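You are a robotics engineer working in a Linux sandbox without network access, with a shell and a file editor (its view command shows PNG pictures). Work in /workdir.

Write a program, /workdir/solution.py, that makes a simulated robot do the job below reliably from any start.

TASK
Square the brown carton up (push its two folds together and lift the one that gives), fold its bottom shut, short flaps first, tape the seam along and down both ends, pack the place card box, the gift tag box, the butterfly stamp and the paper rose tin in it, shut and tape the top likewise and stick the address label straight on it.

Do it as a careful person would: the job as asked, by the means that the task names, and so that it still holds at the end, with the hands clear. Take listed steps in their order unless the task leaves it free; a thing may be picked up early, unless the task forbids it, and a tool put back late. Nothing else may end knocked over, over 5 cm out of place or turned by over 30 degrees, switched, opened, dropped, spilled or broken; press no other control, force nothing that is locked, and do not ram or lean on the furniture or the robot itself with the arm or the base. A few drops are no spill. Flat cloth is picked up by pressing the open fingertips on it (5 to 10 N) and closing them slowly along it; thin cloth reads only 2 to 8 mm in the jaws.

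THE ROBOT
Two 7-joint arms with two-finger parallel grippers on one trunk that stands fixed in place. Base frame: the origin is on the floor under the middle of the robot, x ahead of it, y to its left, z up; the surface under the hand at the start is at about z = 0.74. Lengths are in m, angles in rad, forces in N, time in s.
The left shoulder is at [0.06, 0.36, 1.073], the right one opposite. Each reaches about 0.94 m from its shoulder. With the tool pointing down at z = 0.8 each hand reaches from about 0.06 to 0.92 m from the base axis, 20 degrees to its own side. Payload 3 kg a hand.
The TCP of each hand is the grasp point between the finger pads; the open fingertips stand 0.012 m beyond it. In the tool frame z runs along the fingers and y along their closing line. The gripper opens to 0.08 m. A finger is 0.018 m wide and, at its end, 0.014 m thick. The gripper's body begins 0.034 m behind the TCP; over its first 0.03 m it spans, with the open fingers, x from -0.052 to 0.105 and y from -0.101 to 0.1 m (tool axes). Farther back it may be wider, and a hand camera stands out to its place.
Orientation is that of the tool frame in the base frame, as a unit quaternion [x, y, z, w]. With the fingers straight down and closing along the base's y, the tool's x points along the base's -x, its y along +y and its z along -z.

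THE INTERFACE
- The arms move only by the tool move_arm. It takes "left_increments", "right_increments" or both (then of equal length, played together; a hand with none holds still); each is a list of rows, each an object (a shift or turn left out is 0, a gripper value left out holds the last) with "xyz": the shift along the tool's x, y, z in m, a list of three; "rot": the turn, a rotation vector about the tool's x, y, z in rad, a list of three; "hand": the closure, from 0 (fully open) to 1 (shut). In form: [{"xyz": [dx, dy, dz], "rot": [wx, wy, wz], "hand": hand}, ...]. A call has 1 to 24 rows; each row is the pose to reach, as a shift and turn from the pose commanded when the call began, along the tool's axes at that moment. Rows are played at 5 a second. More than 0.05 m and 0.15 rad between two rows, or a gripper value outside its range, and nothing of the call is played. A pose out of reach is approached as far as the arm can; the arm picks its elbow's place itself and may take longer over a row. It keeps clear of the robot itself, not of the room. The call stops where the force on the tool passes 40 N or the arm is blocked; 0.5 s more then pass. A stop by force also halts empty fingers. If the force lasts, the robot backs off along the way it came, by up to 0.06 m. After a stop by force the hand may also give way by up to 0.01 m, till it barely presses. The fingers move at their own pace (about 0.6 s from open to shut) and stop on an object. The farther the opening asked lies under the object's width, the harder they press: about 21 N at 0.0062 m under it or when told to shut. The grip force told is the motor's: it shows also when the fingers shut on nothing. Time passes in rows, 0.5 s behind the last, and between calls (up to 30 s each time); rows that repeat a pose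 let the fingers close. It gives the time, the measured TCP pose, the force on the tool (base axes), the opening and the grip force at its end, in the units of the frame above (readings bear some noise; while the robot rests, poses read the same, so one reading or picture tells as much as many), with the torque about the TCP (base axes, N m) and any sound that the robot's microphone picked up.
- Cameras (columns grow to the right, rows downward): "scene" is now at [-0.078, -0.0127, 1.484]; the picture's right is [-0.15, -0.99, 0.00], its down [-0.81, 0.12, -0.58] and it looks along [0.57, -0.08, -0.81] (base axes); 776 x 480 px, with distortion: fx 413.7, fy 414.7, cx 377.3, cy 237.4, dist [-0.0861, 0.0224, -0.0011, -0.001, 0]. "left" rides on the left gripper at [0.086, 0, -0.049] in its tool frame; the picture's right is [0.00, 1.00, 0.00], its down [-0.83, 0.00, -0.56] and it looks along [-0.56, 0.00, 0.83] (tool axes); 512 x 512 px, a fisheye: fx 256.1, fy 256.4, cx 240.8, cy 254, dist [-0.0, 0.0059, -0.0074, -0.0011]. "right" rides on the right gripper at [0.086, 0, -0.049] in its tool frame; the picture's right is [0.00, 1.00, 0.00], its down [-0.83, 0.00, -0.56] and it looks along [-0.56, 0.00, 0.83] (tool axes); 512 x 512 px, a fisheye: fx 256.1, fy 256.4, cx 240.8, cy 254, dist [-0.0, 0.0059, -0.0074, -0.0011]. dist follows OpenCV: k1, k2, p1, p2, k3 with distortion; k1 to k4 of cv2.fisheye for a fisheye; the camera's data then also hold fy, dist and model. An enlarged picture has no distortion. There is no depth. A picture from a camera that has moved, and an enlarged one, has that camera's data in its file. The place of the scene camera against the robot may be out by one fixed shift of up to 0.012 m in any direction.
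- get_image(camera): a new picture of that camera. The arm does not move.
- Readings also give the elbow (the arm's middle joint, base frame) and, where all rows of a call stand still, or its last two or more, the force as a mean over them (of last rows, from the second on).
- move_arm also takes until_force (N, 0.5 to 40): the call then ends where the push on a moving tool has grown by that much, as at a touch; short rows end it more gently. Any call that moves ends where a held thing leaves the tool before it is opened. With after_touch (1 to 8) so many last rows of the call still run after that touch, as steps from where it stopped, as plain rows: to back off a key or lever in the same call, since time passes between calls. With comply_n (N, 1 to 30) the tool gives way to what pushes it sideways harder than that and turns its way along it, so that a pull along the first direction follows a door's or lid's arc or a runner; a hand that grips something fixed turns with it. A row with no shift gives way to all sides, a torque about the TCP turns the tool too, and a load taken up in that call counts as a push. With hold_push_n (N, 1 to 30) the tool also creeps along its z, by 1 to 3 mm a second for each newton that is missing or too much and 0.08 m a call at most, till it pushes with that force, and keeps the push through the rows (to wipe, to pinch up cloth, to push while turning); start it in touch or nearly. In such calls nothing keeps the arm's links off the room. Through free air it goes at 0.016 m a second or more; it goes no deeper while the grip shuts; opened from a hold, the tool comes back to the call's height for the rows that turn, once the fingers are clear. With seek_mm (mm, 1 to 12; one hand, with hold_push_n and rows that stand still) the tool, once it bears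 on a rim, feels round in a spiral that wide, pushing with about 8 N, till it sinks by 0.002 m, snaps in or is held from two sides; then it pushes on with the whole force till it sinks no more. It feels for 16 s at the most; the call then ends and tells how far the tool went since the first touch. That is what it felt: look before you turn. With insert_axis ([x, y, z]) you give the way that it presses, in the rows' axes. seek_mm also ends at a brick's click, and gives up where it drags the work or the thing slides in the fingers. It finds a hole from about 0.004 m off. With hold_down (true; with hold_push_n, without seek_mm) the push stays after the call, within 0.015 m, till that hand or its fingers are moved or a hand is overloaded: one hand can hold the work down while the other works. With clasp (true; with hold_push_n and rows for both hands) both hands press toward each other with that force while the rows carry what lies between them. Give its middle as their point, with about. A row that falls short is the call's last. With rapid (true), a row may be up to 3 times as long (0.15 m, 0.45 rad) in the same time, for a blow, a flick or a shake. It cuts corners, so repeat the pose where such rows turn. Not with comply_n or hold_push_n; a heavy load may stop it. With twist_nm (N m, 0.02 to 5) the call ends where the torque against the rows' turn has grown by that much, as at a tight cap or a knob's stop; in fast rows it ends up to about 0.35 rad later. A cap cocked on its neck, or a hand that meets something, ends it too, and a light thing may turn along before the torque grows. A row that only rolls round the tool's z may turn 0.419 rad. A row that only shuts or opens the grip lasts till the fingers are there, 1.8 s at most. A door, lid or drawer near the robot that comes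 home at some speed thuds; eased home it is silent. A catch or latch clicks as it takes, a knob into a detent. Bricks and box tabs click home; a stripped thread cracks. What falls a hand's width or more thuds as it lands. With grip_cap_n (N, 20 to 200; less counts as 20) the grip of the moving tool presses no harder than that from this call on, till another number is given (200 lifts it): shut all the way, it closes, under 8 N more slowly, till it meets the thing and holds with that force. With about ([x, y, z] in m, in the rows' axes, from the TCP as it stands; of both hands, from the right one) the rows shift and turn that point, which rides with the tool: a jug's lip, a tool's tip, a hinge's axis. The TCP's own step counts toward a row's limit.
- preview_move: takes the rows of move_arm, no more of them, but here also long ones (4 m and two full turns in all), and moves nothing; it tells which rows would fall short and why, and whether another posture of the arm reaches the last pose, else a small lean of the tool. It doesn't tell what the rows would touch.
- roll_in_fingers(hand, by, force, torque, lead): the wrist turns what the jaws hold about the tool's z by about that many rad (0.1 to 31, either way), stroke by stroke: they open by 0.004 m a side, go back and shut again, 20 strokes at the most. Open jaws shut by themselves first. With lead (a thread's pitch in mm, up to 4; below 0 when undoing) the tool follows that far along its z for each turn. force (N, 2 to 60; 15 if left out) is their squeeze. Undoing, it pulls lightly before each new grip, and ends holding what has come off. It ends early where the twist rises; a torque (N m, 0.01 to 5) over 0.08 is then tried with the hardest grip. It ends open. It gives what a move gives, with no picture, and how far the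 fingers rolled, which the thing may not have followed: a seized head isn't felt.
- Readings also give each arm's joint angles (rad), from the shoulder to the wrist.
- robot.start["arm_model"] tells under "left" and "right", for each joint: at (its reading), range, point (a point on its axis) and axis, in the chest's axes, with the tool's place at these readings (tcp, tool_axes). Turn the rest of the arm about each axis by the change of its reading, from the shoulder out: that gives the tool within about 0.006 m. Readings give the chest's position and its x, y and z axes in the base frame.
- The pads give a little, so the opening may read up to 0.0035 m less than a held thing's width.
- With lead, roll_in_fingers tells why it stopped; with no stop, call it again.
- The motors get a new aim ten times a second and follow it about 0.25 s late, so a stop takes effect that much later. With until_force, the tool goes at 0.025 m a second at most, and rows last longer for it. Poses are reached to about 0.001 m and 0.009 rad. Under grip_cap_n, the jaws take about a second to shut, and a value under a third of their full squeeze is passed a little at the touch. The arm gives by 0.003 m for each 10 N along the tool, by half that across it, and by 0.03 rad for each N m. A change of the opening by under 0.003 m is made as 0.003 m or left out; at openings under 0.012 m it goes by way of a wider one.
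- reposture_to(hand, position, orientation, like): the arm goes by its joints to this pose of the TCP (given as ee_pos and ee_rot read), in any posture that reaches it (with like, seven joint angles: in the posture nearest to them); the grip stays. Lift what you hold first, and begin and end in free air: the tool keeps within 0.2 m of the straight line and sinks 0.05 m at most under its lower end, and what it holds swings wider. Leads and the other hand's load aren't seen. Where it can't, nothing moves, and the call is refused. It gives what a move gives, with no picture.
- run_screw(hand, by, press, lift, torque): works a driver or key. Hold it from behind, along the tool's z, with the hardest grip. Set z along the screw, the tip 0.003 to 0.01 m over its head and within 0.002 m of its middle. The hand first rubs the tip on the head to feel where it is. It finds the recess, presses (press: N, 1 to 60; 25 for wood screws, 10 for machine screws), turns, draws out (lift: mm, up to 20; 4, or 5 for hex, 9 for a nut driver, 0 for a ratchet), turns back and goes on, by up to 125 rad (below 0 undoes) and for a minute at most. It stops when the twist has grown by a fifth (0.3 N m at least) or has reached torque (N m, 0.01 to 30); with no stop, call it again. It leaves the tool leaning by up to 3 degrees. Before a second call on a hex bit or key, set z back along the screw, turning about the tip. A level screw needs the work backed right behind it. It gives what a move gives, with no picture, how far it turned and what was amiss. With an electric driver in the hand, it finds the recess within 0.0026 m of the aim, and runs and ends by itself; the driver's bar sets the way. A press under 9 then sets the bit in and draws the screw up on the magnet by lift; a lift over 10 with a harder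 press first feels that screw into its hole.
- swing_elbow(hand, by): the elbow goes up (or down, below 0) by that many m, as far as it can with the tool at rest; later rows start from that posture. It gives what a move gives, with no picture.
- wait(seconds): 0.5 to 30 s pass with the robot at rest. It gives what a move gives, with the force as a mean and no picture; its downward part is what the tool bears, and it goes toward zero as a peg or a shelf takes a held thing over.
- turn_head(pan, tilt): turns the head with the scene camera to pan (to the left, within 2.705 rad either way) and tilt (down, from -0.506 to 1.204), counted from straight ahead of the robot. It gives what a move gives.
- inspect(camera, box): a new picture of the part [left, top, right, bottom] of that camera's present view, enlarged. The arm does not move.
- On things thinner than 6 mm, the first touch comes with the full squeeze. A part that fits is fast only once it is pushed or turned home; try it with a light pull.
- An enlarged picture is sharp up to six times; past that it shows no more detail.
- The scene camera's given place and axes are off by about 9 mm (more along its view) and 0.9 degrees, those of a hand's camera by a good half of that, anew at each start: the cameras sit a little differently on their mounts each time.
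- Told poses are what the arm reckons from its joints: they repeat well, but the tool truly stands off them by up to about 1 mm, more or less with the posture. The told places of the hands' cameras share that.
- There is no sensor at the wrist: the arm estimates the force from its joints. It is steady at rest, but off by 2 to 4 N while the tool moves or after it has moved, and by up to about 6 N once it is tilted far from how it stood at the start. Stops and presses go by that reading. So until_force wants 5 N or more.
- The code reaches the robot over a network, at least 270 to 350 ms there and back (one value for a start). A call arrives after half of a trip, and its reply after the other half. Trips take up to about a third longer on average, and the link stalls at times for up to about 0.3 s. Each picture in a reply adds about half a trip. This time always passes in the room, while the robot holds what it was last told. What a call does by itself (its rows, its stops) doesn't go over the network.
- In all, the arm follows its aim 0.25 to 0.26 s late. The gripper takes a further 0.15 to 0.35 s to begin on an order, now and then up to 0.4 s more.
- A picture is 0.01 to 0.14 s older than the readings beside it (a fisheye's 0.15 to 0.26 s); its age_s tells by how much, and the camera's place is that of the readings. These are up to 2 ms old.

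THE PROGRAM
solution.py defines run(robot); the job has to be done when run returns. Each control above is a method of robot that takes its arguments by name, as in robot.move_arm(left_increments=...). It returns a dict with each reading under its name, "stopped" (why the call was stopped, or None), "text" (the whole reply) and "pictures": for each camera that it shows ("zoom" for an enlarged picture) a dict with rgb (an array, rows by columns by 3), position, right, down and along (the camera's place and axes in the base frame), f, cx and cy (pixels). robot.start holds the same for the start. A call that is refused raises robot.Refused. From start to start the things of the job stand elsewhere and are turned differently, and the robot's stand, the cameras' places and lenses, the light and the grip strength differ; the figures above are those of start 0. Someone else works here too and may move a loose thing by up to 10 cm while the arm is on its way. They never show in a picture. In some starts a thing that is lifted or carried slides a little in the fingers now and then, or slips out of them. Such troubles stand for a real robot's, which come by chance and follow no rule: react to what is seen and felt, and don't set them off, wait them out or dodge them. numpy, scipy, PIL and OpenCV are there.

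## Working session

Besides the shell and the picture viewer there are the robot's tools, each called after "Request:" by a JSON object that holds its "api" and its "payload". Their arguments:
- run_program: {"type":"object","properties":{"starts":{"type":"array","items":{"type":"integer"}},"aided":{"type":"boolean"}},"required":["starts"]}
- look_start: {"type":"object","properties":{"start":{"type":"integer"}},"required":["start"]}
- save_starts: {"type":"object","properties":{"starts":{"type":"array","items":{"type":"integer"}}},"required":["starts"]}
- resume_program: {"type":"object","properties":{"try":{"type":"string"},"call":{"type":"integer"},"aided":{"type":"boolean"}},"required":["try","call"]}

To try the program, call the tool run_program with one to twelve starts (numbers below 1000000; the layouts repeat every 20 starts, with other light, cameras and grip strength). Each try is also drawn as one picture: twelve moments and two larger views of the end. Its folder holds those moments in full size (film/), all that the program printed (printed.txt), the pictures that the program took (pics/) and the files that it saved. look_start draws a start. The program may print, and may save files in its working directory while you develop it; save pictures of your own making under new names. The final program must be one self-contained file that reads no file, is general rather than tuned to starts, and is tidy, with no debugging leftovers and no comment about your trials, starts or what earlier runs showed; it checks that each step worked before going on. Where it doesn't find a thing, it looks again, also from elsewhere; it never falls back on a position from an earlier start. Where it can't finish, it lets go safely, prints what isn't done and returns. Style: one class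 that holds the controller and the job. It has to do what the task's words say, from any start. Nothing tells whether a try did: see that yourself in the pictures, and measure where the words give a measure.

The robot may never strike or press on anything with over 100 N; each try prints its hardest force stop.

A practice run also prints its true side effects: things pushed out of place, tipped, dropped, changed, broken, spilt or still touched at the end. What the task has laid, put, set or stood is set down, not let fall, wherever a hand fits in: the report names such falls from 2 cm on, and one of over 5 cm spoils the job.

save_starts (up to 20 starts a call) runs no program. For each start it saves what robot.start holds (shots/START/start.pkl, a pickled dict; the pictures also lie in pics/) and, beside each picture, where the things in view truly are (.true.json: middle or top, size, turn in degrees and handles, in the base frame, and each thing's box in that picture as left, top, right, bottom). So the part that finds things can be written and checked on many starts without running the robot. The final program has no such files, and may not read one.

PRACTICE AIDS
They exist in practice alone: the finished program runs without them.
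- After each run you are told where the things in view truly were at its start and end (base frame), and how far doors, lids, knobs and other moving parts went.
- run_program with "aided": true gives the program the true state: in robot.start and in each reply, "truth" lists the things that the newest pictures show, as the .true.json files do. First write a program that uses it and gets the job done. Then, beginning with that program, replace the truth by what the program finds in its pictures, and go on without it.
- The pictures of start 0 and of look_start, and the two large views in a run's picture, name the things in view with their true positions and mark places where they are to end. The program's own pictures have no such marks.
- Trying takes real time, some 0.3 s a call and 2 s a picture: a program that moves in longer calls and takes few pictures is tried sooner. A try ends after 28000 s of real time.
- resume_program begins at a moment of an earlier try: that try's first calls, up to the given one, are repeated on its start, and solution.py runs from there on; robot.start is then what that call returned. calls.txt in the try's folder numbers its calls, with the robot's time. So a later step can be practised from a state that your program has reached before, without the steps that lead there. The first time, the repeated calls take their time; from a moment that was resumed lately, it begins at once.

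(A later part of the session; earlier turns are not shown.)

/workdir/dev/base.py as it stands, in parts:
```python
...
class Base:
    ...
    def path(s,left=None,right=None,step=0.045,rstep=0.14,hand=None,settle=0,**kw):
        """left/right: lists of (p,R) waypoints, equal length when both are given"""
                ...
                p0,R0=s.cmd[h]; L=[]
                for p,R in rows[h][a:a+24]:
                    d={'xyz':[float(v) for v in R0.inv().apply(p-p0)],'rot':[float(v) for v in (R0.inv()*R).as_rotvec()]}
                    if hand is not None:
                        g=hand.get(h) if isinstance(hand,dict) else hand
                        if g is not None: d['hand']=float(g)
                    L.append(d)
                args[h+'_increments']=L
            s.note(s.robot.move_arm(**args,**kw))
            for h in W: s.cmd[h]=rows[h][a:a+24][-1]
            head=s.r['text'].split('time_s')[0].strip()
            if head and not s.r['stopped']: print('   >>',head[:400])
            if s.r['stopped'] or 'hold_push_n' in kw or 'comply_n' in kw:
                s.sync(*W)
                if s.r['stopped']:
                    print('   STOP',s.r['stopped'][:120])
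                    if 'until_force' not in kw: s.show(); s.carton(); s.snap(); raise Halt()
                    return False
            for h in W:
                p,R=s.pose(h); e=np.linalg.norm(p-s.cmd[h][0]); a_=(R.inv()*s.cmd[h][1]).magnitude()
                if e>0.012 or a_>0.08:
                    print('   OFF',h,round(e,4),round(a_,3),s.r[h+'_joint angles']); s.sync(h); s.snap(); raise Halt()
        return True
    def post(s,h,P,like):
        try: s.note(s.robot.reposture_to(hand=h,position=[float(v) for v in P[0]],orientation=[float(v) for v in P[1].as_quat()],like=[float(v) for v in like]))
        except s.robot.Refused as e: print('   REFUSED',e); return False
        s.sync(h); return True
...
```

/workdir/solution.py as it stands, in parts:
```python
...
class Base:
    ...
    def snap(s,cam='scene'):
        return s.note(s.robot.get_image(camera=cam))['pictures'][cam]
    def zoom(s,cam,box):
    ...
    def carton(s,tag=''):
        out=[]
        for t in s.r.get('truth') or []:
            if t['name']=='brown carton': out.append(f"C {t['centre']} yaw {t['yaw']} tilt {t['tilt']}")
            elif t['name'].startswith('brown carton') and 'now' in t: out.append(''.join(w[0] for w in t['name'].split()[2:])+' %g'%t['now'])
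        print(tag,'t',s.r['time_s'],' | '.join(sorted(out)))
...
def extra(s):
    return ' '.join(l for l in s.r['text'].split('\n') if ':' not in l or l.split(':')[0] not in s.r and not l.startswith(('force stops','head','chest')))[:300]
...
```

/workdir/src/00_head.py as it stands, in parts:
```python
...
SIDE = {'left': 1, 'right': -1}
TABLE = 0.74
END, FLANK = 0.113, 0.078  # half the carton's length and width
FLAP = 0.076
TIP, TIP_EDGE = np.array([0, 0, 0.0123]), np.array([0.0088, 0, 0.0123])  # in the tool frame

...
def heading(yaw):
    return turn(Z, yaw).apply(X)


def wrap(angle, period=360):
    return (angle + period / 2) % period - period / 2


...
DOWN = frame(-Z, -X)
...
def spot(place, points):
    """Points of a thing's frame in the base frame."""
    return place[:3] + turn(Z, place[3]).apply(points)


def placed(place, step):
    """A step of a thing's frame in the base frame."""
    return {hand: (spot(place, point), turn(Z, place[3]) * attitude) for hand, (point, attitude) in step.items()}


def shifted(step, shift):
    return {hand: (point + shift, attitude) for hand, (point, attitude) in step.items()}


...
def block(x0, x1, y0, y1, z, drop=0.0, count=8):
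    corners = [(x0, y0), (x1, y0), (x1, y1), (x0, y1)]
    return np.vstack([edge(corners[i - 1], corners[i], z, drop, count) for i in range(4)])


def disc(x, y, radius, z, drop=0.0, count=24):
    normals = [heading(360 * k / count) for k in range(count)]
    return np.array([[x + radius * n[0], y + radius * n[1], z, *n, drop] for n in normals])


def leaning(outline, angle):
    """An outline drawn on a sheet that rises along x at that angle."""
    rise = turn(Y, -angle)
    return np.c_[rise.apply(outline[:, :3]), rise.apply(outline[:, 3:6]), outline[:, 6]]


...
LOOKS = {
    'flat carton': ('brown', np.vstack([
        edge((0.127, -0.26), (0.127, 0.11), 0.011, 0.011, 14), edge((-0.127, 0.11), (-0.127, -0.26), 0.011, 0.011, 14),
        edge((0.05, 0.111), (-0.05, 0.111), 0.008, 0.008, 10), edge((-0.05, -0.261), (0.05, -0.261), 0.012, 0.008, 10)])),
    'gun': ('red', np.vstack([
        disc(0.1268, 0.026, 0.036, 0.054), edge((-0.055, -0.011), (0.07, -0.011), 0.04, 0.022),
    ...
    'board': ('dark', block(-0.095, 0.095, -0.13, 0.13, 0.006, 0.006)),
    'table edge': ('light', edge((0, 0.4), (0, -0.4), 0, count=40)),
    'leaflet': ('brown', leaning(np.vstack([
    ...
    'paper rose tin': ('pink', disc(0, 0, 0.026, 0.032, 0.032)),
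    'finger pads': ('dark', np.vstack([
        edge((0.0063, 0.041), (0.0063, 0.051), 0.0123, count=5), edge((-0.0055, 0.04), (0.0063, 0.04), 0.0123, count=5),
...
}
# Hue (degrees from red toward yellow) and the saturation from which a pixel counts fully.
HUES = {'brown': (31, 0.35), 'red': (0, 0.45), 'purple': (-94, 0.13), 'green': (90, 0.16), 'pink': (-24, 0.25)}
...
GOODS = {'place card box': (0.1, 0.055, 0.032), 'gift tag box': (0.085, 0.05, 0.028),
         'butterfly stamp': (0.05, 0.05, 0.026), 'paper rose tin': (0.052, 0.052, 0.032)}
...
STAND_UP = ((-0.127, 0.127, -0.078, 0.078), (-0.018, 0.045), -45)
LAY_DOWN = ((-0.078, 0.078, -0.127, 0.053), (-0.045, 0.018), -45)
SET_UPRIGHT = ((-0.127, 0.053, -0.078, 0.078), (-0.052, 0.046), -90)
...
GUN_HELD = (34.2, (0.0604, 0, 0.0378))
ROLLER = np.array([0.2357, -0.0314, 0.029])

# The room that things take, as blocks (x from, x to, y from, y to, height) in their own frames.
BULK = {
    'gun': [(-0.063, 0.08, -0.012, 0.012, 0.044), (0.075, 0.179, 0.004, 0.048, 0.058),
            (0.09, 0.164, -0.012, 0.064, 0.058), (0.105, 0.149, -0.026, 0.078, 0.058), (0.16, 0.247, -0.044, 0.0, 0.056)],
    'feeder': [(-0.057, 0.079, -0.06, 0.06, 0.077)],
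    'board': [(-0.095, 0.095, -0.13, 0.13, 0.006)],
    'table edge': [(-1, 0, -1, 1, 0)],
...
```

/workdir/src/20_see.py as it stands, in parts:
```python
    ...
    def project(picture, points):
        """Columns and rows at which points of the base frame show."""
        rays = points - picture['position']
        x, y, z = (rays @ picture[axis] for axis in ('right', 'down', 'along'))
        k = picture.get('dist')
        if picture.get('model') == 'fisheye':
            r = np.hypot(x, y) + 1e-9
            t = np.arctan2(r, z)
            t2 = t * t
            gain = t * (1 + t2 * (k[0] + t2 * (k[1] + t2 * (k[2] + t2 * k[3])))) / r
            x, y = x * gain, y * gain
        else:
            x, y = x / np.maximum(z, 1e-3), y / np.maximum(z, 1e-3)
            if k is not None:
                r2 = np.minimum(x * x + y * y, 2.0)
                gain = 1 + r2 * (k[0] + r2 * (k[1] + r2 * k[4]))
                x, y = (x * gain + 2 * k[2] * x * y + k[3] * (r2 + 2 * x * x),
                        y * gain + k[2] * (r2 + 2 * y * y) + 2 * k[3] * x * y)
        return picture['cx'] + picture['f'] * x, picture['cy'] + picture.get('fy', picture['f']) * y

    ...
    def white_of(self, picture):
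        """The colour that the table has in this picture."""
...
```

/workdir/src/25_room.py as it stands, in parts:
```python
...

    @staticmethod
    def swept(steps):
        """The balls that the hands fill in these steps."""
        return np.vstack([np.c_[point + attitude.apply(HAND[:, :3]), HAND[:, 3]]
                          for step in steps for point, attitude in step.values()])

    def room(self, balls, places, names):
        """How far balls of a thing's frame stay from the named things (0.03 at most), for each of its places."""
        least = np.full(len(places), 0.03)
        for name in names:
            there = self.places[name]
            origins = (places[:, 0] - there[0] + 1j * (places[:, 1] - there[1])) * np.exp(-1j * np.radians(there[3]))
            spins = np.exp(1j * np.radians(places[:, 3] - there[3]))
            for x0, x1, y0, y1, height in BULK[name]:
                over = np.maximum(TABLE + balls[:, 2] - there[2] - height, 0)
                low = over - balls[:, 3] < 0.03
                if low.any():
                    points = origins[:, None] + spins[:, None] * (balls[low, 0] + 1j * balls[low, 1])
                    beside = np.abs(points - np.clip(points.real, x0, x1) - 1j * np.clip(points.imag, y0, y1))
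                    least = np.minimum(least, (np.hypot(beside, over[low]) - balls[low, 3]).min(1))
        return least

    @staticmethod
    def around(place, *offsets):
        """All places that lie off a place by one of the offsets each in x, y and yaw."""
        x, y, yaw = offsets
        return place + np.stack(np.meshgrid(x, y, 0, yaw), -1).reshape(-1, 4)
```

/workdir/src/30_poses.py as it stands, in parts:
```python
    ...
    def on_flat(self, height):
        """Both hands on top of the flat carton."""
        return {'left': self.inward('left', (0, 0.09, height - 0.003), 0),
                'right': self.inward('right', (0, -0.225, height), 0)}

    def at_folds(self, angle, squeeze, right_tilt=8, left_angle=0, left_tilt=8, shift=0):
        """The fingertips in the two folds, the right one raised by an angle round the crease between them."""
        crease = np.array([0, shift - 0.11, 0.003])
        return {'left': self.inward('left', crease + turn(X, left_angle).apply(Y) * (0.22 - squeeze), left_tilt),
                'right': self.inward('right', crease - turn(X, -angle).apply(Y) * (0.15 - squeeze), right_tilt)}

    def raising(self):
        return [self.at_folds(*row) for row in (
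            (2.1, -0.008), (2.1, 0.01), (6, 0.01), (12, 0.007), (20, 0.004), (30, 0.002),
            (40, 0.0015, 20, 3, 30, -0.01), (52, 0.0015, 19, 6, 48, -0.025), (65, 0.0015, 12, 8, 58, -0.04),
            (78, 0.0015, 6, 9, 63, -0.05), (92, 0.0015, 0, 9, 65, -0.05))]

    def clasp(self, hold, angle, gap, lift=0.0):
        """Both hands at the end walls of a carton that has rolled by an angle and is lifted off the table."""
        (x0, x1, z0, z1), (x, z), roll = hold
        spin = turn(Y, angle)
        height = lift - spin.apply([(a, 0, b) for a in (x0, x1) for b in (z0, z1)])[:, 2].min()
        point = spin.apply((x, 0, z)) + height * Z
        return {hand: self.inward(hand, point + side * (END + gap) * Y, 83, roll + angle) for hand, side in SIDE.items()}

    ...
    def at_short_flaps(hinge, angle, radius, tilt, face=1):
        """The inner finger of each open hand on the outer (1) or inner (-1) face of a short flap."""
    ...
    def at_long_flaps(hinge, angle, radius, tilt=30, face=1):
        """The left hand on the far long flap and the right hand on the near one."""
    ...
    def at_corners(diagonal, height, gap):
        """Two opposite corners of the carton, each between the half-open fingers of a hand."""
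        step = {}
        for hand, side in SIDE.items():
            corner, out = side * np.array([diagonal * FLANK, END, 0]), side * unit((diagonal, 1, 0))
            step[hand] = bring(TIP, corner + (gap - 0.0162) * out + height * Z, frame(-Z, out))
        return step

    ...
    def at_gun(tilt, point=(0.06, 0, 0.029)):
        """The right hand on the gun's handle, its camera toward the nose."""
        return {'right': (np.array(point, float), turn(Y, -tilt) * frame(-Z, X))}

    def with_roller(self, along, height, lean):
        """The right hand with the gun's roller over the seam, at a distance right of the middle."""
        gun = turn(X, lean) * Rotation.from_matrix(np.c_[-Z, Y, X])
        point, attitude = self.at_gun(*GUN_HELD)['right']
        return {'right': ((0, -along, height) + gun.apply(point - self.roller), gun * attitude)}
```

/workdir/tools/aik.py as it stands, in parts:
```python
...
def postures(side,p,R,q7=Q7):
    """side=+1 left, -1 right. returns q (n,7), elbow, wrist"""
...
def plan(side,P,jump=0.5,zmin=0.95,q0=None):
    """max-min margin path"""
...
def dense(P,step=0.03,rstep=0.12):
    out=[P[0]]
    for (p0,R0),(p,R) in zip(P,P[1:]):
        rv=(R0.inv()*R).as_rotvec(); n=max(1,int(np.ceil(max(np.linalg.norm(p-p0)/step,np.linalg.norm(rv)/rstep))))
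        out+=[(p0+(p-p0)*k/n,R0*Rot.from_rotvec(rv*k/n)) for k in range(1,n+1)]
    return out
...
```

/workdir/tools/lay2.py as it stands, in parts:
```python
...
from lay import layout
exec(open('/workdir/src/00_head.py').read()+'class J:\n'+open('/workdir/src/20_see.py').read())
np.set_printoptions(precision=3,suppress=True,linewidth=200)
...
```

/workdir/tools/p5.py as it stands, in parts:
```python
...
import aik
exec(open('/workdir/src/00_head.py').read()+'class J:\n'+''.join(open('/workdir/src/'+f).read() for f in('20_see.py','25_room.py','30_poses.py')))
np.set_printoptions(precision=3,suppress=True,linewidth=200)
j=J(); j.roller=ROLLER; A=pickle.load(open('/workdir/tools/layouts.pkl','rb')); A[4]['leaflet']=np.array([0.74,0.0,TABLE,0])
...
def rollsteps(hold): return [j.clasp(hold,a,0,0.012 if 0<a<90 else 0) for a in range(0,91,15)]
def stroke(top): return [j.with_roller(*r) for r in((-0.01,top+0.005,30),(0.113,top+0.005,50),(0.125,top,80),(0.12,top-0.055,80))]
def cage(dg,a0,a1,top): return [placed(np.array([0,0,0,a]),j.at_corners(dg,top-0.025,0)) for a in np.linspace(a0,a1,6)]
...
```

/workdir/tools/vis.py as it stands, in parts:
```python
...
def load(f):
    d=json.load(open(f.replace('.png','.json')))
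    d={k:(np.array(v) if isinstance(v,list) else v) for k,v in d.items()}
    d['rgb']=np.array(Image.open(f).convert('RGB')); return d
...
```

```bash
cd /workdir; cat > src/10_move.py <<'E'

class CartonPacker:
    def __init__(self, robot):
        self.robot = robot
        self.state = dict(robot.start)
        self.aim = {hand: self.pose(hand) for hand in SIDE}
        self.places = {}
        self.whites = {}
        self.mounts = {camera: (np.zeros(3), Rotation.identity()) for camera in ('scene', *SIDE)}
        self.roller = ROLLER
        self.scene = None

    # ------------------------------------------------------------------ moving

    def call(self, control, **arguments):
        try:
            reply = getattr(self.robot, control)(**arguments)
        except self.robot.Refused as refusal:
            raise RuntimeError(f'{control} was refused: {refusal}') from refusal
        self.state.update(reply)
        return reply

    def pose(self, hand):
        return np.array(self.state[f'{hand}_ee_pos']), Rotation.from_quat(self.state[f'{hand}_ee_rot'])

    def force(self, hand):
        return np.array(self.state[f'{hand}_force'])

    def gap(self, hand):
        return self.state[f'{hand}_finger_gap']

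    def move(self, *steps, pace=0.045, gap=None, dwell=0, **options):
        """Goes through the steps in straight lines, pace m a row. Returns False if until_force ended it."""
        hands = [hand for hand in SIDE if any(hand in step for step in steps)]
        last, rows = {hand: self.aim[hand] for hand in hands}, []
        for step in steps:
            goal = {**last, **step}
            ways = {hand: (goal[hand][0] - point, (attitude.inv() * goal[hand][1]).as_rotvec())
                    for hand, (point, attitude) in last.items()}
            count = max(1, *(int(np.ceil(max(np.linalg.norm(shift) / pace, np.linalg.norm(spin) / 0.14)))
                             for shift, spin in ways.values()))
            rows += [{hand: (last[hand][0] + shift * k / count, last[hand][1] * Rotation.from_rotvec(spin * k / count))
                      for hand, (shift, spin) in ways.items()} for k in range(1, count + 1)]
            last = goal
        rows += [last] * dwell
        closure = {} if gap is None else {'hand': 1 - gap / 0.08}
        for first in range(0, len(rows), 24):
            batch, increments = rows[first:first + 24], {}
            for hand in hands:
                origin, back = self.aim[hand][0], self.aim[hand][1].inv()
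                increments[f'{hand}_increments'] = [
                    {'xyz': back.apply(row[hand][0] - origin).tolist(), 'rot': (back * row[hand][1]).as_rotvec().tolist(),
                     **closure} for row in batch]
            stopped = self.call('move_arm', **increments, **options)['stopped']
            self.aim.update(batch[-1])
            short = [hand for hand in hands if np.linalg.norm(self.pose(hand)[0] - self.aim[hand][0]) > 0.013
                     or (self.pose(hand)[1].inv() * self.aim[hand][1]).magnitude() > 0.09]
            if stopped or short:
                self.aim.update({hand: self.pose(hand) for hand in hands})
                if stopped and 'until_force' in options:
                    return False
                raise RuntimeError(stopped or f'the {short[0]} hand fell short of its pose')
        return True

    def shift(self, hands, by, **options):
        return self.move(shifted({hand: self.aim[hand] for hand in hands}, by), **options)

    def grip(self, hand, gap, **options):
        self.move({hand: self.aim[hand]}, gap=gap, dwell=3, **options)

    def press(self, hand, direction, force, most):
        """Goes on along a direction until the hand is pushed back with that force, and tells how far it went."""
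        free, gone = self.force(hand), 0.0
        while (missing := force - (free - self.force(hand)) @ direction) > 0:
            if gone > most:
                raise RuntimeError(f'the {hand} hand found nothing to press on')
            stride = np.clip(missing / 2200, 0.0008, 0.003)
            self.shift([hand], stride * direction)
            gone += stride
        return gone

    def repose(self, step, like):
        """Takes a step through free air by the joints, into the posture nearest to the given one."""
        for hand, (point, attitude) in step.items():
            stopped = self.call('reposture_to', hand=hand, position=point.tolist(),
                                orientation=attitude.as_quat().tolist(), like=list(like))['stopped']
            self.aim[hand] = self.pose(hand)
            if stopped:
                raise RuntimeError(stopped)

    def rise(self, hands, height):
        self.move({hand: (np.append(self.aim[hand][0][:2], max(self.aim[hand][0][2], height)), self.aim[hand][1])
                   for hand in hands})

    def rest(self, hands=tuple(SIDE)):
        """Takes the hands up and to the sides, out of the scene camera's view of the work."""
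        self.rise(hands, 1.08)
        homes = {hand: (np.array([0.46, 0.38 * SIDE[hand], 1.1]), DOWN) for hand in hands}
        self.move({hand: (homes[hand][0], self.aim[hand][1]) for hand in hands})
        for hand in hands:
            if np.abs(np.array(self.state[f'{hand}_joint angles']) - AT_REST).max() > 0.3:
                self.repose({hand: homes[hand]}, AT_REST)
        self.move(homes)

E
python3 - <<'E'
import sys; sys.path.insert(0,'/workdir/tools')
from p5 import *
q,e,w=aik.postures(1,np.array([0.46,0.38,1.1]),DOWN); k=(q[:,1]>0)&(q[:,0]<0); print(np.c_[q,e][k][::3])
def show(name,steps,place,h):
    P=[placed(np.array(place),s)[h] for s in steps]; m,Q=aik.plan(SIDE[h],aik.dense(P,0.05,0.2),zmin=0.9); print(name,h,round(m,2),Q[0],Q[-1])
pl=[0.5,0.06,TABLE,-15]
for h in SIDE:
    show('sq',j.raising(),[0.5,0.1,TABLE,0],h); show('stand',rollsteps(STAND_UP),pl,h); show('upr',rollsteps(SET_UPRIGHT),pl,h); show('cage',cage(1,0,100,0.105),pl,h)
show('stroke',stroke(0.18),pl,'right')
E
```

```text
[[-2.816  0.504  2.805  2.471 -0.175  1.156  0.1   -0.011  0.413  1.387]
 [-2.614  0.549  2.63   2.466 -0.28   1.18   0.19  -0.009  0.447  1.38 ]
 [-2.436  0.611  2.482  2.458 -0.384  1.215  0.28  -0.005  0.481  1.369]
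 [-2.281  0.69   2.363  2.448 -0.489  1.263  0.37   0.002  0.516  1.354]
 [-2.145  0.786  2.27   2.436 -0.592  1.325  0.46   0.012  0.551  1.334]
 [-2.021  0.898  2.201  2.422 -0.696  1.405  0.55   0.026  0.584  1.308]
 [-1.906  1.029  2.154  2.406 -0.799  1.505  0.64   0.044  0.616  1.275]
 [-1.792  1.18   2.13   2.388 -0.903  1.628  0.73   0.068  0.644  1.234]
 [-1.673  1.353  2.132  2.369 -1.007  1.78   0.82   0.099  0.665  1.184]
 [-1.538  1.552  2.166  2.349 -1.114  1.967  0.91   0.139  0.673  1.125]]
sq left 0.67 [ 1.267  0.73  -0.856  2.372  1.378  0.658  0.85   0.195  0.139  1.272] [ 0.815  0.76  -0.713  2.317  1.8    1.543  0.31   0.28   0.206  1.259]
stand left 0.84 [ 0.088  0.615 -0.151  2.157  1.374  1.646 -0.44   0.309  0.351  1.284] [ 0.467  0.815 -0.569  1.867  1.467  1.984  1.24   0.328  0.275  1.239]
upr left 0.78 [ 0.378  0.655 -0.478  2.25   1.502  1.885 -1.31   0.307  0.303  1.279] [-0.182  0.777  0.183  1.899  1.178  1.496  0.49   0.337  0.396  1.242]
cage left 0.48 [-0.641  0.878  1.074  2.05  -1.04   0.902 -1.58   0.318  0.462  1.245] [-1.021  1.168  1.421  2.558 -1.46   1.157  0.61   0.284  0.569  1.185]
sq right 0.51 [ 1.273  0.677 -0.777  2.341  1.291  0.593  1.     0.187 -0.144  1.282] [ 1.855  0.694 -1.296  2.225  0.885  0.921  1.57   0.075 -0.127  1.302]
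stand right 0.56 [-0.953  1.146  1.153  2.479  1.973  0.541 -1.16   0.296 -0.562  1.173] [-0.826  0.867  1.066  2.378  1.617  0.732  0.94   0.294 -0.507  1.247]
upr right 0.48 [-0.998  1.231  1.129  2.552  2.008  0.615 -2.09   0.291 -0.58   1.145] [-0.83   1.046  1.054  2.33   1.689  0.592 -0.02   0.311 -0.529  1.196]
cage right 0.71 [-0.583  1.     1.3    2.33  -1.286  1.007  1.06   0.336 -0.447  1.225] [-0.301  0.961  1.003  1.806 -0.99   0.974 -1.13   0.352 -0.378  1.218]
stroke right 0.33 [-0.59   0.88   1.354  1.72   0.179  1.463 -2.42   0.317 -0.435  1.261] [-1.344  1.4    1.28   2.227 -0.085  1.401 -3.32   0.208 -0.649  1.103]
```

```bash
cd /workdir; python3 - <<'E'
import sys; sys.path.insert(0,'/workdir/tools')
from p5 import *
q,e,w=aik.postures(1,np.array([0.6,0.4,1.08]),DOWN); k=(q[:,1]>0)&(q[:,0]<0); print(np.c_[q,e][k][::2])
E
grep -h "right\| r " runs/046_start7/printed.txt | cut -c1-220 | head; sed -n 1,12p runs/046_start7/calls.txt | cut -c1-200
```

```text
[[-2.344  0.038  2.278  2.075 -0.032  1.092 -0.05   0.134  0.374  1.391]
 [-1.864  0.105  1.82   2.073 -0.114  1.097  0.01   0.133  0.395  1.389]
 [-1.753  0.177  1.732  2.071 -0.196  1.107  0.07   0.132  0.417  1.386]
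 [-1.697  0.252  1.7    2.067 -0.278  1.123  0.13   0.133  0.438  1.382]
 [-1.66   0.33   1.689  2.062 -0.361  1.146  0.19   0.133  0.46   1.375]
 [-1.63   0.411  1.687  2.055 -0.445  1.175  0.25   0.135  0.482  1.366]
 [-1.603  0.497  1.693  2.048 -0.53   1.211  0.31   0.137  0.504  1.356]
 [-1.576  0.589  1.704  2.039 -0.617  1.256  0.37   0.141  0.527  1.342]
 [-1.549  0.688  1.72   2.029 -0.707  1.311  0.43   0.146  0.549  1.325]
 [-1.52   0.797  1.743  2.017 -0.801  1.379  0.49   0.152  0.572  1.304]
 [-1.486  0.919  1.774  2.005 -0.9    1.461  0.55   0.161  0.593  1.278]
 [-1.444  1.059  1.817  1.991 -1.007  1.565  0.61   0.173  0.613  1.245]
 [-1.389  1.225  1.877  1.977 -1.13   1.698  0.67   0.19   0.63   1.203]
 [-1.303  1.443  1.974  1.961 -1.287  1.888  0.73   0.215  0.638  1.145]]
 r t 177.0 p [ 0.4879 -0.0717  0.8775] e [-0.3 -3.   0.4] F [-5.7, -7.6, 2.3] gap 0.0403 q [ 1.04  0.54 -0.73  2.53  2.26  1.66  0.36]
 r t 184.4 p [ 0.5002 -0.3002  1.0502] e [ 0.2 -0.2  0.2] F [-0.7, 1.9, 1.9] gap 0.0403 q [ 0.8  -0.36 -0.64  2.43 -0.25  1.01  0.32]
 r t 190.2 p [ 0.4956 -0.3092  0.9213] e [0. 0. 0.] F [0.8, 0.5, -0.3] gap 0.0403 q [-1.66  0.85  1.66  2.63 -1.37  0.85 -2.11]
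 r t 193.6 p [ 0.4968 -0.31    0.7775] e [ 0.8 -1.   6.5] F [-2.6, -4.0, 23.4] gap 0.0483 q [-1.26  0.93  1.13  2.52 -1.86  0.77 -1.8 ]
 r t 212.7 p [ 0.4969 -0.3087  0.9204] e [ 0.9  0.3 -0.6] F [1.2, 0.8, -3.8] gap 0.022 q [-1.66  0.82  1.66  2.63 -1.35  0.81 -2.11]
1 5.5 s move_arm
2 8.0 s move_arm
3 8.3 s get_image
4 10.1 s move_arm
5 14.5 s move_arm
6 15.9 s move_arm
7 17.3 s move_arm
8 18.8 s move_arm
9 20.2 s move_arm
10 21.8 s move_arm
11 22.1 s get_image
12 24.5 s move_arm
```

```bash
cd /workdir; python3 - <<'E'
s=open('src/10_move.py').read()
s=s.replace("np.array([0.46, 0.38 * SIDE[hand], 1.1])","np.array([0.6, 0.4 * SIDE[hand], 1.08])")
s=s.replace("- AT_REST).max() > 0.3","- AT_REST).max() > 0.6")
open('src/10_move.py','w').write(s)
s=open('src/00_head.py').read()
s=s.replace("""def leaning(""","""def box(x0, x1, height):
    \"\"\"The outline of the opened carton: its rim and its four upright edges.\"\"\"
    uprights = [[x, y, height * k / 7, 0.7 * np.sign(x), 0.7 * np.sign(y), 0, 0]
                for x in (x0, x1) for y in (-END, END) for k in range(1, 7)]
    return 'brown', np.vstack([block(x0, x1, -END, END, height, height), uprights])


def leaning(""")
s=s.replace("""FLAP = 0.076
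""","""BOTTOM_UP, UPRIGHT = 0.127, 0.053  # how high the middle of its walls is, standing on its flaps or on its bottom
HINGE, LID = 0.0465, 0.053  # how far the short flaps' creases and the shut flaps' faces are from that middle
""")
s=s.replace("""# The room that things take""","""# Joint angles to aim for, from the shoulder out.
AT_REST = (-1.58, 0.59, 1.7, 2.04, -0.62, 1.26, 0.37)
AT_GUN = (-1.66, 0.85, 1.66, 2.63, -1.37, 0.85, -2.11)

# The room that things take""")
s=s.replace("""# Hue (degrees""","""# By how much each may be turned from where it is expected, and the least share of its outline that has to show.
SEARCH = {'flat carton': (40, 0.3), 'gun': (35, 0.45), 'label': (15, 0.6), 'feeder': (45, 0.35), 'board': (90, 0.35),
          'table edge': (15, 0.4), 'leaflet': (25, 0.15), 'place card box': (90, 0.35), 'gift tag box': (90, 0.22),
          'butterfly stamp': (45, 0.4), 'paper rose tin': (0, 0.35), 'carton': (30, 0.3)}
# Hue (degrees""")
open('src/00_head.py','w').write(s)
E
cat > src/22_find.py <<'E'
    def look(self, camera, near=None):
        """A picture with its camera's place put right; the scene camera's is enlarged if a place is given."""
        if near is None:
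            picture = dict(self.call('get_image', camera=camera)['pictures'][camera])
        else:
            columns, rows = self.project(self.scene, near[:3] + 0.1 * Z)
            height, width = self.scene['rgb'].shape[:2]
            left, top = int(np.clip(columns - 150, 0, width - 300)), int(np.clip(rows - 110, 0, height - 220))
            picture = dict(self.call('inspect', camera=camera, box=[left, top, left + 300, top + 220])['pictures']['zoom'])
        shift, spin = self.mounts[camera]
        picture['position'] = picture['position'] + (self.pose(camera)[1].apply(shift) if camera in SIDE else shift)
        picture.update({axis: spin.apply(picture[axis]) for axis in AXES})
        if camera not in self.whites:
            self.whites[camera] = self.white_of(picture)
        picture['white'] = self.whites[camera]
        if camera == 'scene' and near is None:
            self.scene = picture
        return picture

    def see(self, name, picture, reach=0.12, look=None):
        """Finds a thing near where it was, else within reach of there. Tells whether it shows."""
        look, (turned, least) = look or LOOKS[name], SEARCH[name]
        size = np.hypot(look[1][:, 0], look[1][:, 1]).max()
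        close = self.fit(picture, look, self.places[name], (0.015, 0.015, 0, min(turned, 8)), 0.005)
        wide = self.fit(picture, look, self.places[name], (reach, reach, 0, turned), 0.005 + 0.045 * size)
        place, score = wide if wide[1] > close[1] + 0.03 else close
        if score >= least:
            self.places[name] = place
        return score >= least

    def view(self, hand, name):
        """The step from which a hand's camera looks down on a thing."""
        middle = spot(self.places[name], LOOKS[name][1][:, :3].mean(0) if name in LOOKS else (0, 0, 0))
        return {hand: (np.array([max(middle[0] + 0.03, 0.42), middle[1], 0.94 if name in LOOKS else 1.1]), DOWN)}

    def find(self, name, look=None):
        """Finds a thing with the scene camera, and failing that with the hands drawn aside or from above."""
        if self.see(name, self.look('scene', self.places[name]), look=look):
            return self.places[name]
        self.rest()
        if not self.see(name, self.look('scene'), 0.2, look):
            hand = 'left' if self.places[name][1] > 0.05 else 'right'
            self.move(shifted(self.view(hand, name), 0.12 * Z))
            shows = self.see(name, self.look(hand), 0.2, look)
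            self.rest()
            if not shows:
                raise RuntimeError(f'the {name} is not to be seen')
        return self.places[name]

    def calibrate_hand(self, hand):
        """Finds how a hand's camera sits on its mount from where the open fingers' pads show."""
        picture, (point, attitude) = self.look(hand), self.pose(hand)
        picture.update({axis: attitude.inv().apply(picture[axis]) for axis in AXES},
                       position=attitude.inv().apply(picture['position'] - point))
        place, score = self.fit(picture, LOOKS['finger pads'], np.zeros(4), (0.014, 0.011, 0.014, 0), 0.001)
        if score < 0.6:
            raise RuntimeError(f'the {hand} finger pads do not show')
        self.mounts[hand] = (self.mounts[hand][0] - place[:3], Rotation.identity())

    def calibrate_scene(self, names):
        """Shifts and turns the scene camera until it shows these things where the hands' cameras found them."""
        picture, true, shown = self.look('scene'), [], []
        for name in names:
            place, score = self.fit(picture, LOOKS[name], self.places[name], (0.04, 0.04, 0, 3), 0.005)
            if score >= SEARCH[name][1]:
                points = LOOKS[name][1][::4, :3] if name not in GOODS else [(0, 0, GOODS[name][2])] * 3
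                true.append(spot(self.places[name], points))
                shown.append(self.project(picture, spot(place, points)))

        def misses(mount):
            moved = {**picture, **{axis: Rotation.from_rotvec(mount[3:]).apply(picture[axis]) for axis in AXES},
                     'position': picture['position'] + mount[:3]}
            return np.append(self.project(moved, np.vstack(true)) - np.hstack(shown), mount / 0.012)

        mount = least_squares(misses, np.zeros(6), x_scale=0.01, loss='soft_l1').x
        self.mounts['scene'] = (mount[:3], Rotation.from_rotvec(mount[3:]))

    def sweep(self):
        """Finds all things in one picture of the scene, each where it belongs beside the flat carton."""
        picture, missing = self.look('scene'), []
        self.places['flat carton'] = np.array([0.5, 0.1, TABLE, 0])
        for name, beside, offset, reach in (
                ('flat carton', 'flat carton', (0, 0, 0), 0.3), ('gun', 'flat carton', (-0.05, -0.38, 0), 0.2),
                ('feeder', 'flat carton', (0, -0.56, 0), 0.22), ('board', 'flat carton', (0.07, 0.33, 0), 0.2),
                ('leaflet', 'flat carton', (0.24, -0.05, 0), 0.16), ('table edge', 'flat carton', (-0.17, 0, 0), 0.1),
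                *((name, 'board', (0, 0, 0.006), 0.2) for name in GOODS)):
            self.places[name] = np.append(self.places[beside][:3] + offset, 0)
            if not self.see(name, picture, reach):
                missing.append(name)
        self.places['label'] = max((self.fit(picture, LOOKS['label'], self.places['feeder'] + (0, 0, 0, quarter),
                                             (0.02, 0.02, 0, 12), 0.005) for quarter in (-90, 0, 90)),
                                   key=lambda found: found[1])[0]
        return missing

    def survey(self):
        """Finds all things from afar, measures them from close by and calibrates the cameras."""
        self.call('turn_head', pan=0.0, tilt=0.95)
        self.rest()
        missing = self.sweep()
        for name in missing:
            self.find(name)
        views = {**self.view('left', 'board'), **self.view('right', 'gun')}
        self.move({hand: (np.append(point[:2], 1.08), DOWN) for hand, (point, _) in views.items()}, views, gap=0.08)
        measured = []
        for hand, names in (('left', ('board', *GOODS)), ('right', ('gun', 'label'))):
            self.calibrate_hand(hand)
            picture = self.look(hand)
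            measured += [name for name in names if self.see(name, picture, 0.12)]
        self.move(shifted(views, 0.1 * Z), self.view('right', 'flat carton'))
        if self.see('flat carton', self.look('right')):
            measured.append('flat carton')
        self.rest()
        self.calibrate_scene(measured)
        picture = self.look('scene')
        for name in set(self.places) - set(measured):
            self.see(name, picture, 0.04)
        self.places['feeder'] = self.places['label']

E
sed -i "s/^TABLE = 0.74/AXES = ('right', 'down', 'along')\nTABLE = 0.74/" src/00_head.py
sed -i "s/for axis in ('right', 'down', 'along'))/for axis in AXES)/" src/20_see.py
python3 - <<'E'
s=open('/workdir/src/20_see.py').read()
s=s.replace("""        return picture['cx'] + picture['f'] * x, picture['cy'] + picture.get('fy', picture['f']) * y""","""        return np.array([picture['cx'] + picture['f'] * x, picture['cy'] + picture.get('fy', picture['f']) * y])""")
open('/workdir/src/20_see.py','w').write(s)
E
cat > src/40_carton.py <<'E'
    # ------------------------------------------------------------------ squaring up and turning over

    def play(self, place, *steps, **options):
        return self.move(*(placed(place, step) for step in steps), **options)

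    def hover(self, place, step, height, gap):
        """Comes down from the height at which the hands travel to some way above a step."""
        goal = placed(place, shifted(step, height * Z))
        self.rise(goal, 1.05)
        self.move({hand: (np.append(point[:2], max(point[2], 1.05)), attitude) for hand, (point, attitude) in goal.items()},
                  gap=gap)
        self.move(goal)

    def approach(self, name, step, height, gap, look=None):
        """Hovers over a thing and looks once more, until it has stayed where it was."""
        for _ in range(4):
            place = self.places[name]
            self.hover(place, step, height, gap)
            if self.see(name, self.look('scene', place), look=look):
                if np.linalg.norm((self.places[name] - place) * (1, 1, 0, 0.002)) < 0.012:
                    return self.places[name]
            else:
                self.find(name, look)
        raise RuntimeError(f'the {name} does not stay in one place')

    def room_to_square(self, places):
        hands = self.swept(self.raising() + [shifted(self.clasp(STAND_UP, 0, 0.015), -0.05 * Y)])
        card = self.beads(block(-0.127, 0.127, -0.26, 0.11, 0, count=14))
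        walls = self.beads(block(-0.06, 0.06, -0.26, 0.11, 0, count=3))
        return np.min([self.room(hands, places, self.around_carton()), self.room(card, places, self.around_carton()) + 0.002,
                       self.room(walls, places, ['table edge'])], axis=0)

    def slide_flat(self):
        """Slides the flat carton, if need be, to where both hands have room and reach to square it up."""
        for _ in range(3):
            place = self.places['flat carton']
            places = self.grid(place, np.arange(-10, 11) * 0.01, np.arange(-16, 17) * 0.005, np.arange(-9, 10) * 5)
            strain = np.maximum(np.abs(places[:, 3] - 4) - 14, 0) / 500 + np.maximum(np.abs(places[:, 0] - 0.51) - 0.09, 0) / 3
            way = np.linalg.norm((places - place) * (1, 1, 0, 0.003), axis=1)
            merit = np.minimum(self.room_to_square(places), 0.013) - strain - 0.03 * way
            if merit[way.argmin()] > merit.max() - 0.003:
                return
            if np.abs(self.approach('flat carton', self.on_flat(0.0125), 0.07, 0) - place)[:2].max() > 0.012:
                continue
            self.play(self.places['flat carton'], self.on_flat(0.016), pace=0.02)
            self.play(self.places['flat carton'], self.on_flat(0.0085), pace=0.003)
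            self.play(places[merit.argmax()], self.on_flat(0.0085), pace=0.005)
            self.shift(SIDE, 0.06 * Z, pace=0.02)
            self.places['flat carton'] = places[merit.argmax()]
            self.find('flat carton')

    def square_up(self):
        """Pushes the folds together, lifts the right one and bends it on past upright, as the card springs back."""
        self.slide_flat()
        steps = self.raising()
        place = self.approach('flat carton', steps[0], 0.07, 0.048)
        self.play(place, shifted(steps[0], 0.03 * Z))
        self.play(place, steps[0], pace=0.008)
        self.play(place, steps[1], pace=0.005)
        self.play(place, *steps[2:6], pace=0.005)
        self.play(place, *steps[6:], pace=0.01)
        left = {'left': steps[-1]['left']}
        self.play(place, shifted(left, (0, 0.02, 0.002)), pace=0.004)
        self.play(place, shifted(left, (0, 0.04, 0.04)), shifted(left, (0, 0.1, 0.2)))
        bending = [(angle, 0.002, -3) for angle in (99, 106, 113, 120, 127, 133)]
        easing = [(angle, (angle - 135) * 1e-4, 0) for angle in (125, 115, 105, 95, 85)]
        for rows in (bending, easing):
            self.play(place, *({'right': self.at_folds(*row, shift=-0.05)['right']} for row in rows), pace=0.01)
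        self.shift(['right'], 0.02 * Z, pace=0.006)
        self.shift(['right'], 0.1 * Z - 0.05 * Y)
        self.rest()
        self.places['carton'] = np.append(spot(place, (0, -0.05, 0)), place[3])
        self.find('carton', box(-0.127, 0.127, 2 * FLANK))

    def station(self, mid, *steps):
        """The place with the most room to fold and tape the carton at, and to take these steps too."""
        top = mid + LID
        turning = [placed(np.array([0, 0, 0, yaw]), self.at_corners(diagonal, top - 0.025, 0.02))
                   for diagonal, yaws in ((1, (0, 50, 100)), (-1, (-80, -40, 0))) for yaw in yaws]
        folding = [self.at_long_flaps(mid + HINGE, angle, 0.05) for angle in (-60, 0)]
        taping = [self.with_roller(0.113, top, 50), self.with_roller(0.13, top - 0.055, 80)]
        places = self.grid(np.array([0, 0, TABLE, -15]), np.arange(0.4, 0.585, 0.005), np.arange(-0.07, 0.24, 0.005), 0)
        things = self.around_carton()
        room = np.min([self.room(self.swept(turning + folding + list(steps)), places, things),
                       self.room(self.swept(taping), places, set(things) - {'gun'}),
                       self.room(self.beads(disc(0, 0, 0.137, 0, count=48)), places, things),
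                       self.room(self.beads(disc(0, 0, 0.118, 0)), places, ['table edge'])], axis=0)
        return places[np.argmax(np.minimum(room, 0.02) - 0.05 * np.linalg.norm(places[:, :2] - (0.51, 0.05), axis=1))]

    def roll_over(self, hold, goal, before, after):
        """Clasps the carton by its end walls, rolls it by a quarter turn away from the robot and sets it down."""
        self.approach('carton', self.clasp(hold, 0, 0.03), 0.06, 0.04, before)
        place = self.places['carton']
        self.play(place, self.clasp(hold, 0, 0.015), pace=0.02)
        free = self.force('left') - self.force('right')
        self.play(place, self.clasp(hold, 0, -0.0035), pace=0.004)
        if (self.force('left') - self.force('right') - free) @ heading(place[3] + 90) < 5:
            raise RuntimeError('the carton is not between the hands')
        self.play(place, self.clasp(hold, 0, -0.0035, 0.025), pace=0.008)
        self.move(*(placed(place + (goal - place) * angle / 90, self.clasp(hold, angle, -0.0035, 0.025))
                    for angle in range(6, 91, 6)))
        self.play(goal, self.clasp(hold, 90, -0.0035), pace=0.004)
        self.play(goal, self.clasp(hold, 90, 0.015), pace=0.005)
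        self.play(goal, self.clasp(hold, 90, 0.02, 0.06), pace=0.03)
        self.play(goal, self.clasp(hold, 90, 0.05, 0.2))
        self.rest()
        self.places['carton'] = goal
        self.find('carton', after)

    def stand_up(self):
        gun = self.places['gun']
        self.places['gun'] = self.gun_stand()
        goal = self.station(BOTTOM_UP, self.clasp(STAND_UP, 90, 0.015), self.clasp(LAY_DOWN, 0, 0.015))
        self.places['gun'] = gun
        self.roll_over(STAND_UP, goal, box(-0.127, 0.127, 2 * FLANK), box(-FLANK, FLANK, 2 * BOTTOM_UP))

    def turn_over(self):
        """Lays the carton on its side and then stands it on its taped bottom."""
        places = self.grid(self.places['carton'], np.arange(-8, 13) * 0.01, np.arange(-8, 9) * 0.01, np.arange(-2, 7) * 5)
        hands = self.swept([self.clasp(LAY_DOWN, 90, 0.015), self.clasp(SET_UPRIGHT, 0, 0.015)])
        room = np.min([self.room(hands, places, self.around_carton()),
                       self.room(self.beads(block(-0.127, 0.053, -END, END, 0)), places, self.around_carton()),
                       self.room(self.beads(block(-0.06, 0.053, -END, END, 0)), places, ['table edge'])], axis=0)
        strain = np.linalg.norm((places - (0.55, 0.05, TABLE, -5)) * (1, 0.5, 0, 0.003), axis=1)
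        lying = box(-0.127, 0.053, 2 * FLANK)
        self.roll_over(LAY_DOWN, places[np.argmax(np.minimum(room, 0.02) - 0.06 * strain)],
                       box(-FLANK, FLANK, BOTTOM_UP + LID), lying)
        self.roll_over(SET_UPRIGHT, self.station(UPRIGHT, self.clasp(SET_UPRIGHT, 90, 0.015)),
                       lying, box(-FLANK, FLANK, BOTTOM_UP + LID))

    # ------------------------------------------------------------------ the flaps

    def fold_flaps(self, mid, spread):
        """Folds the short flaps in, far enough to stay level, and then the long ones; spread is how far they lean out."""
        hinge = mid + HINGE
        place = self.approach('carton', self.at_short_flaps(hinge, -spread / 2 - 12, 0.055, 30), 0.09, 0.08,
                              box(-FLANK, FLANK, mid + BOTTOM_UP))
        self.play(place, self.at_short_flaps(hinge, -spread / 2 - 12, 0.055, 30), pace=0.03)
        for angles in ((0, 30, 60, 90, 110, 125, 140, 150, 156, 162), (150, 135, 120, 100, 80)):
            self.play(place, *(self.at_short_flaps(hinge, angle, np.interp(angle, (0, 90), (0.055, 0.038)),
                                                   min(30, 165 - angle)) for angle in angles), pace=0.007)
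        self.play(place, shifted(self.at_short_flaps(hinge, 0, 0.055, 30), 0.1 * Z))
        start = self.at_long_flaps(hinge, -spread - 18, 0.055)
        self.hover(place, start, 0.1, 0.032)
        self.play(place, start, pace=0.03)
        self.play(place, *(self.at_long_flaps(hinge, angle, np.interp(angle, (0, 90), (0.055, 0.037)))
                           for angle in (*range(-spread, 86, 15), 88)), pace=0.006)
        self.play(place, self.at_long_flaps(hinge, 30, 0.06), pace=0.01)
        self.play(place, shifted(start, 0.12 * Z))
        self.rest()

E
python3 - <<'E'
s=open('/workdir/src/25_room.py').read()
s=s.replace("""    def around(place, *offsets):
        \"\"\"All places that lie off a place by one of the offsets each in x, y and yaw.\"\"\"
        x, y, yaw = offsets
""","""    def grid(place, x, y, yaw):
        \"\"\"All places that lie off a place by one of the offsets each in x, y and yaw.\"\"\"
""")
s=s.replace("""    def room(self""","""    @staticmethod
    def beads(outline):
        return np.c_[outline[:, :3], np.zeros(len(outline))]

    def around_carton(self):
        return [name for name in BULK if name in self.places and name != 'table edge']

    def room(self""")
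open('/workdir/src/25_room.py','w').write(s)
E
cat > src/50_tape.py <<'E'
    # ------------------------------------------------------------------ the tape

    def gun_stand(self):
        """The nearest place for the gun at which the hand on its handle is clear of the label feeder."""
        places = self.grid(self.places['gun'], np.arange(-8, 1) * 0.005, np.arange(0, 17) * 0.005, 0)
        room = self.room(self.swept([self.at_gun(15), self.at_gun(*GUN_HELD)]), places, ['feeder'])
        return places[np.argmax(np.minimum(room, 0.012) - 0.05 * np.linalg.norm(places - self.places['gun'], axis=1))]

E
cat > src/90_run.py <<'E'
    # ------------------------------------------------------------------ the job

    def steps(self):
        return [('find the things', self.survey),
                ('square the carton up', self.square_up),
                ('stand it bottom up', self.stand_up),
                ('fold the bottom shut', lambda: self.fold_flaps(BOTTOM_UP, 0))]


def run(robot):
    CartonPacker(robot).run()
E
cat > dev/harness.py <<'E'


# ======================= practice harness =======================
import pickle, base64, traceback
np.set_printoptions(precision=3, suppress=True, linewidth=200)
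KEEP = ('places', 'whites', 'mounts', 'roller')


class Dev(CartonPacker):
    calls = 0
    truth = {}

    def call(self, control, **k):
        Dev.calls += 1
        r = super().call(control, **k)
        for t in r.get('truth') or []:
            self.truth[t['name']] = t
        if VERBOSE and control in ('move_arm', 'reposture_to'):
            fr = [f for f in traceback.extract_stack() if f.name not in ('call', 'move', 'play', 'shift', 'grip', 'rise', 'press', 'repose', 'hover', 'rest')][-1]
            if fr.name in VERBOSE:
                print('  #%d %s:%d' % (Dev.calls, fr.name, fr.lineno), *[h[0] + str(np.round(self.force(h), 1)) + ' %.3f' % self.gap(h) for h in SIDE if h + '_increments' in k or k.get('hand') == h], self.folds() if 'F' in VERBOSE else '', *([np.round(self.state[h + '_joint angles'], 1) for h in SIDE if h + '_increments' in k or k.get('hand') == h] if 'Q' in VERBOSE else []))
        return r

    def folds(self):
        return ' '.join(sorted(''.join(w[0] for w in n.split()[2:]) + '%d' % t['now'] for n, t in self.truth.items() if n.startswith('brown carton') and 'now' in t))

    def true_place(self, n):
        m = {'flat carton': 'brown carton', 'carton': 'brown carton', 'gun': 'red parcel tape gun', 'label': 'address label', 'feeder': 'address label', 'board': 'order board', 'leaflet': 'carton leaflet'}.get(n, n)
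        if m not in self.truth: return None
        t = self.truth[m]; c = np.array(t['centre']); y = t['yaw']
        if n == 'gun': c = np.array(t['handles'][0])
        if n in ('flat carton', 'label', 'feeder', 'leaflet', 'carton') or 'box' in n: y += 90
        if n == 'leaflet': c = c - heading(y) * 0.0965
        if n == 'carton' and 'brown carton back wall' in self.truth:
            c = (c + self.truth['brown carton back wall']['centre']) / 2
        return np.r_[c, y]

    def err(self, n):
        t = self.true_place(n)
        if t is None: return ''
        e = self.places[n] - t
        return '%s %.1f %.1f %.1f' % (n[:6], e[0] * 1e3, e[1] * 1e3, 0 if 'tin' in n else wrap(e[3], 90 if 'stamp' in n or n == 'carton' else 180))

    def fit(self, *a, **k):
        r = super().fit(*a, **k); self.scores = (getattr(self, 'scores', (0, 0))[1], r[1]); return r

    def see(self, name, picture, *a, **k):
        old = self.places[name]; ok = super().see(name, picture, *a, **k)
        if 'S' in VERBOSE or not ok: print('  #%d see' % Dev.calls, name, ok, 'score %.2f/%.2f' % self.scores, 'moved', np.round((self.places[name] - old)[[0, 1, 3]] * (1e3, 1e3, 1), 1), 'err', self.err(name))
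        return ok

    def dump(self, tag):
        pickle.dump(({k: v for k, v in self.__dict__.items() if k not in ('robot', 'state', 'aim')}, Dev.calls, self.truth), open('state_%s.pkl' % tag, 'wb'))


def run(robot):
    s = Dev(robot)
    if SAVED:
        d, Dev.calls, Dev.truth = pickle.loads(base64.b64decode(SAVED)); s.__dict__.update(d)
    try:
        for k, (what, step) in list(enumerate(s.steps()))[FIRST:LAST]:
            step()
            if s.scene is not None: s.scene = {**s.scene, 'rgb': np.broadcast_to(np.uint8(0), s.scene['rgb'].shape)}
            s.dump(k + 1)
            print('== %d %s: call %d t %.0f' % (k + 1, what, Dev.calls, s.state['time_s']), s.places.get('carton', ''), s.folds() if 'carton' in s.places else '', s.err('carton') if 'carton' in s.places else ' | '.join(s.err(n) for n in s.places))
        EXTRA(s)
    except Exception:
        print('FAILED at call', Dev.calls); print(''.join(traceback.format_exc().splitlines(True)[-9:]))
        for h in SIDE: print(h, s.pose(h)[0], s.force(h), np.round(s.state[h + '_joint angles'], 2))
        print(s.state['text'][:300]); s.look('scene')
E
cat > tools/build.py <<'E'
"""build.py final | build.py FIRST LAST [-v names] [-r run] [-x extra.py]"""
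import sys,glob,base64,pickle,zlib
src=''.join(open(f).read() for f in sorted(glob.glob('/workdir/src/*.py'))); a=sys.argv[1:]
if a[0]!='final':
    opt=lambda k: a[a.index(k)+1] if k in a else None
    first,last=int(a[0]),int(a[1]); saved=None
    if opt('-r'):
        d=glob.glob('/workdir/runs/%s*'%opt('-r'))[0]; f=glob.glob(d+'/**/state_%s.pkl'%(opt('-s') or first),recursive=True)[0]; st=pickle.load(open(f,'rb'))
        import numpy as np
        if st[0].get('scene'): st[0]['scene']['rgb']=np.zeros((*st[0]['scene']['rgb'].shape[:2],0),np.uint8)
        saved=base64.b64encode(pickle.dumps(st)).decode(); print('resume',d.split('/')[-1],'call',st[1])
    src+='\nFIRST,LAST,VERBOSE,SAVED=%r\n'%((first,last,(opt('-v') or '').split(','),saved),)+open('/workdir/dev/harness.py').read()
    src+=open(opt('-x')).read() if opt('-x') else '\ndef EXTRA(s): pass\n'
open('/workdir/solution.py','w').write(src); compile(src,'solution.py','exec')
E
python3 tools/build.py 0 4 -v S,square_up,roll_over,slide_flat; python3 -c "import pyflakes" 2>&1; python3 --version
```

```text
Traceback (most recent call last):
  File "<string>", line 1, in <module>
    import pyflakes
ModuleNotFoundError: No module named 'pyflakes'
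Python 3.13.15
```

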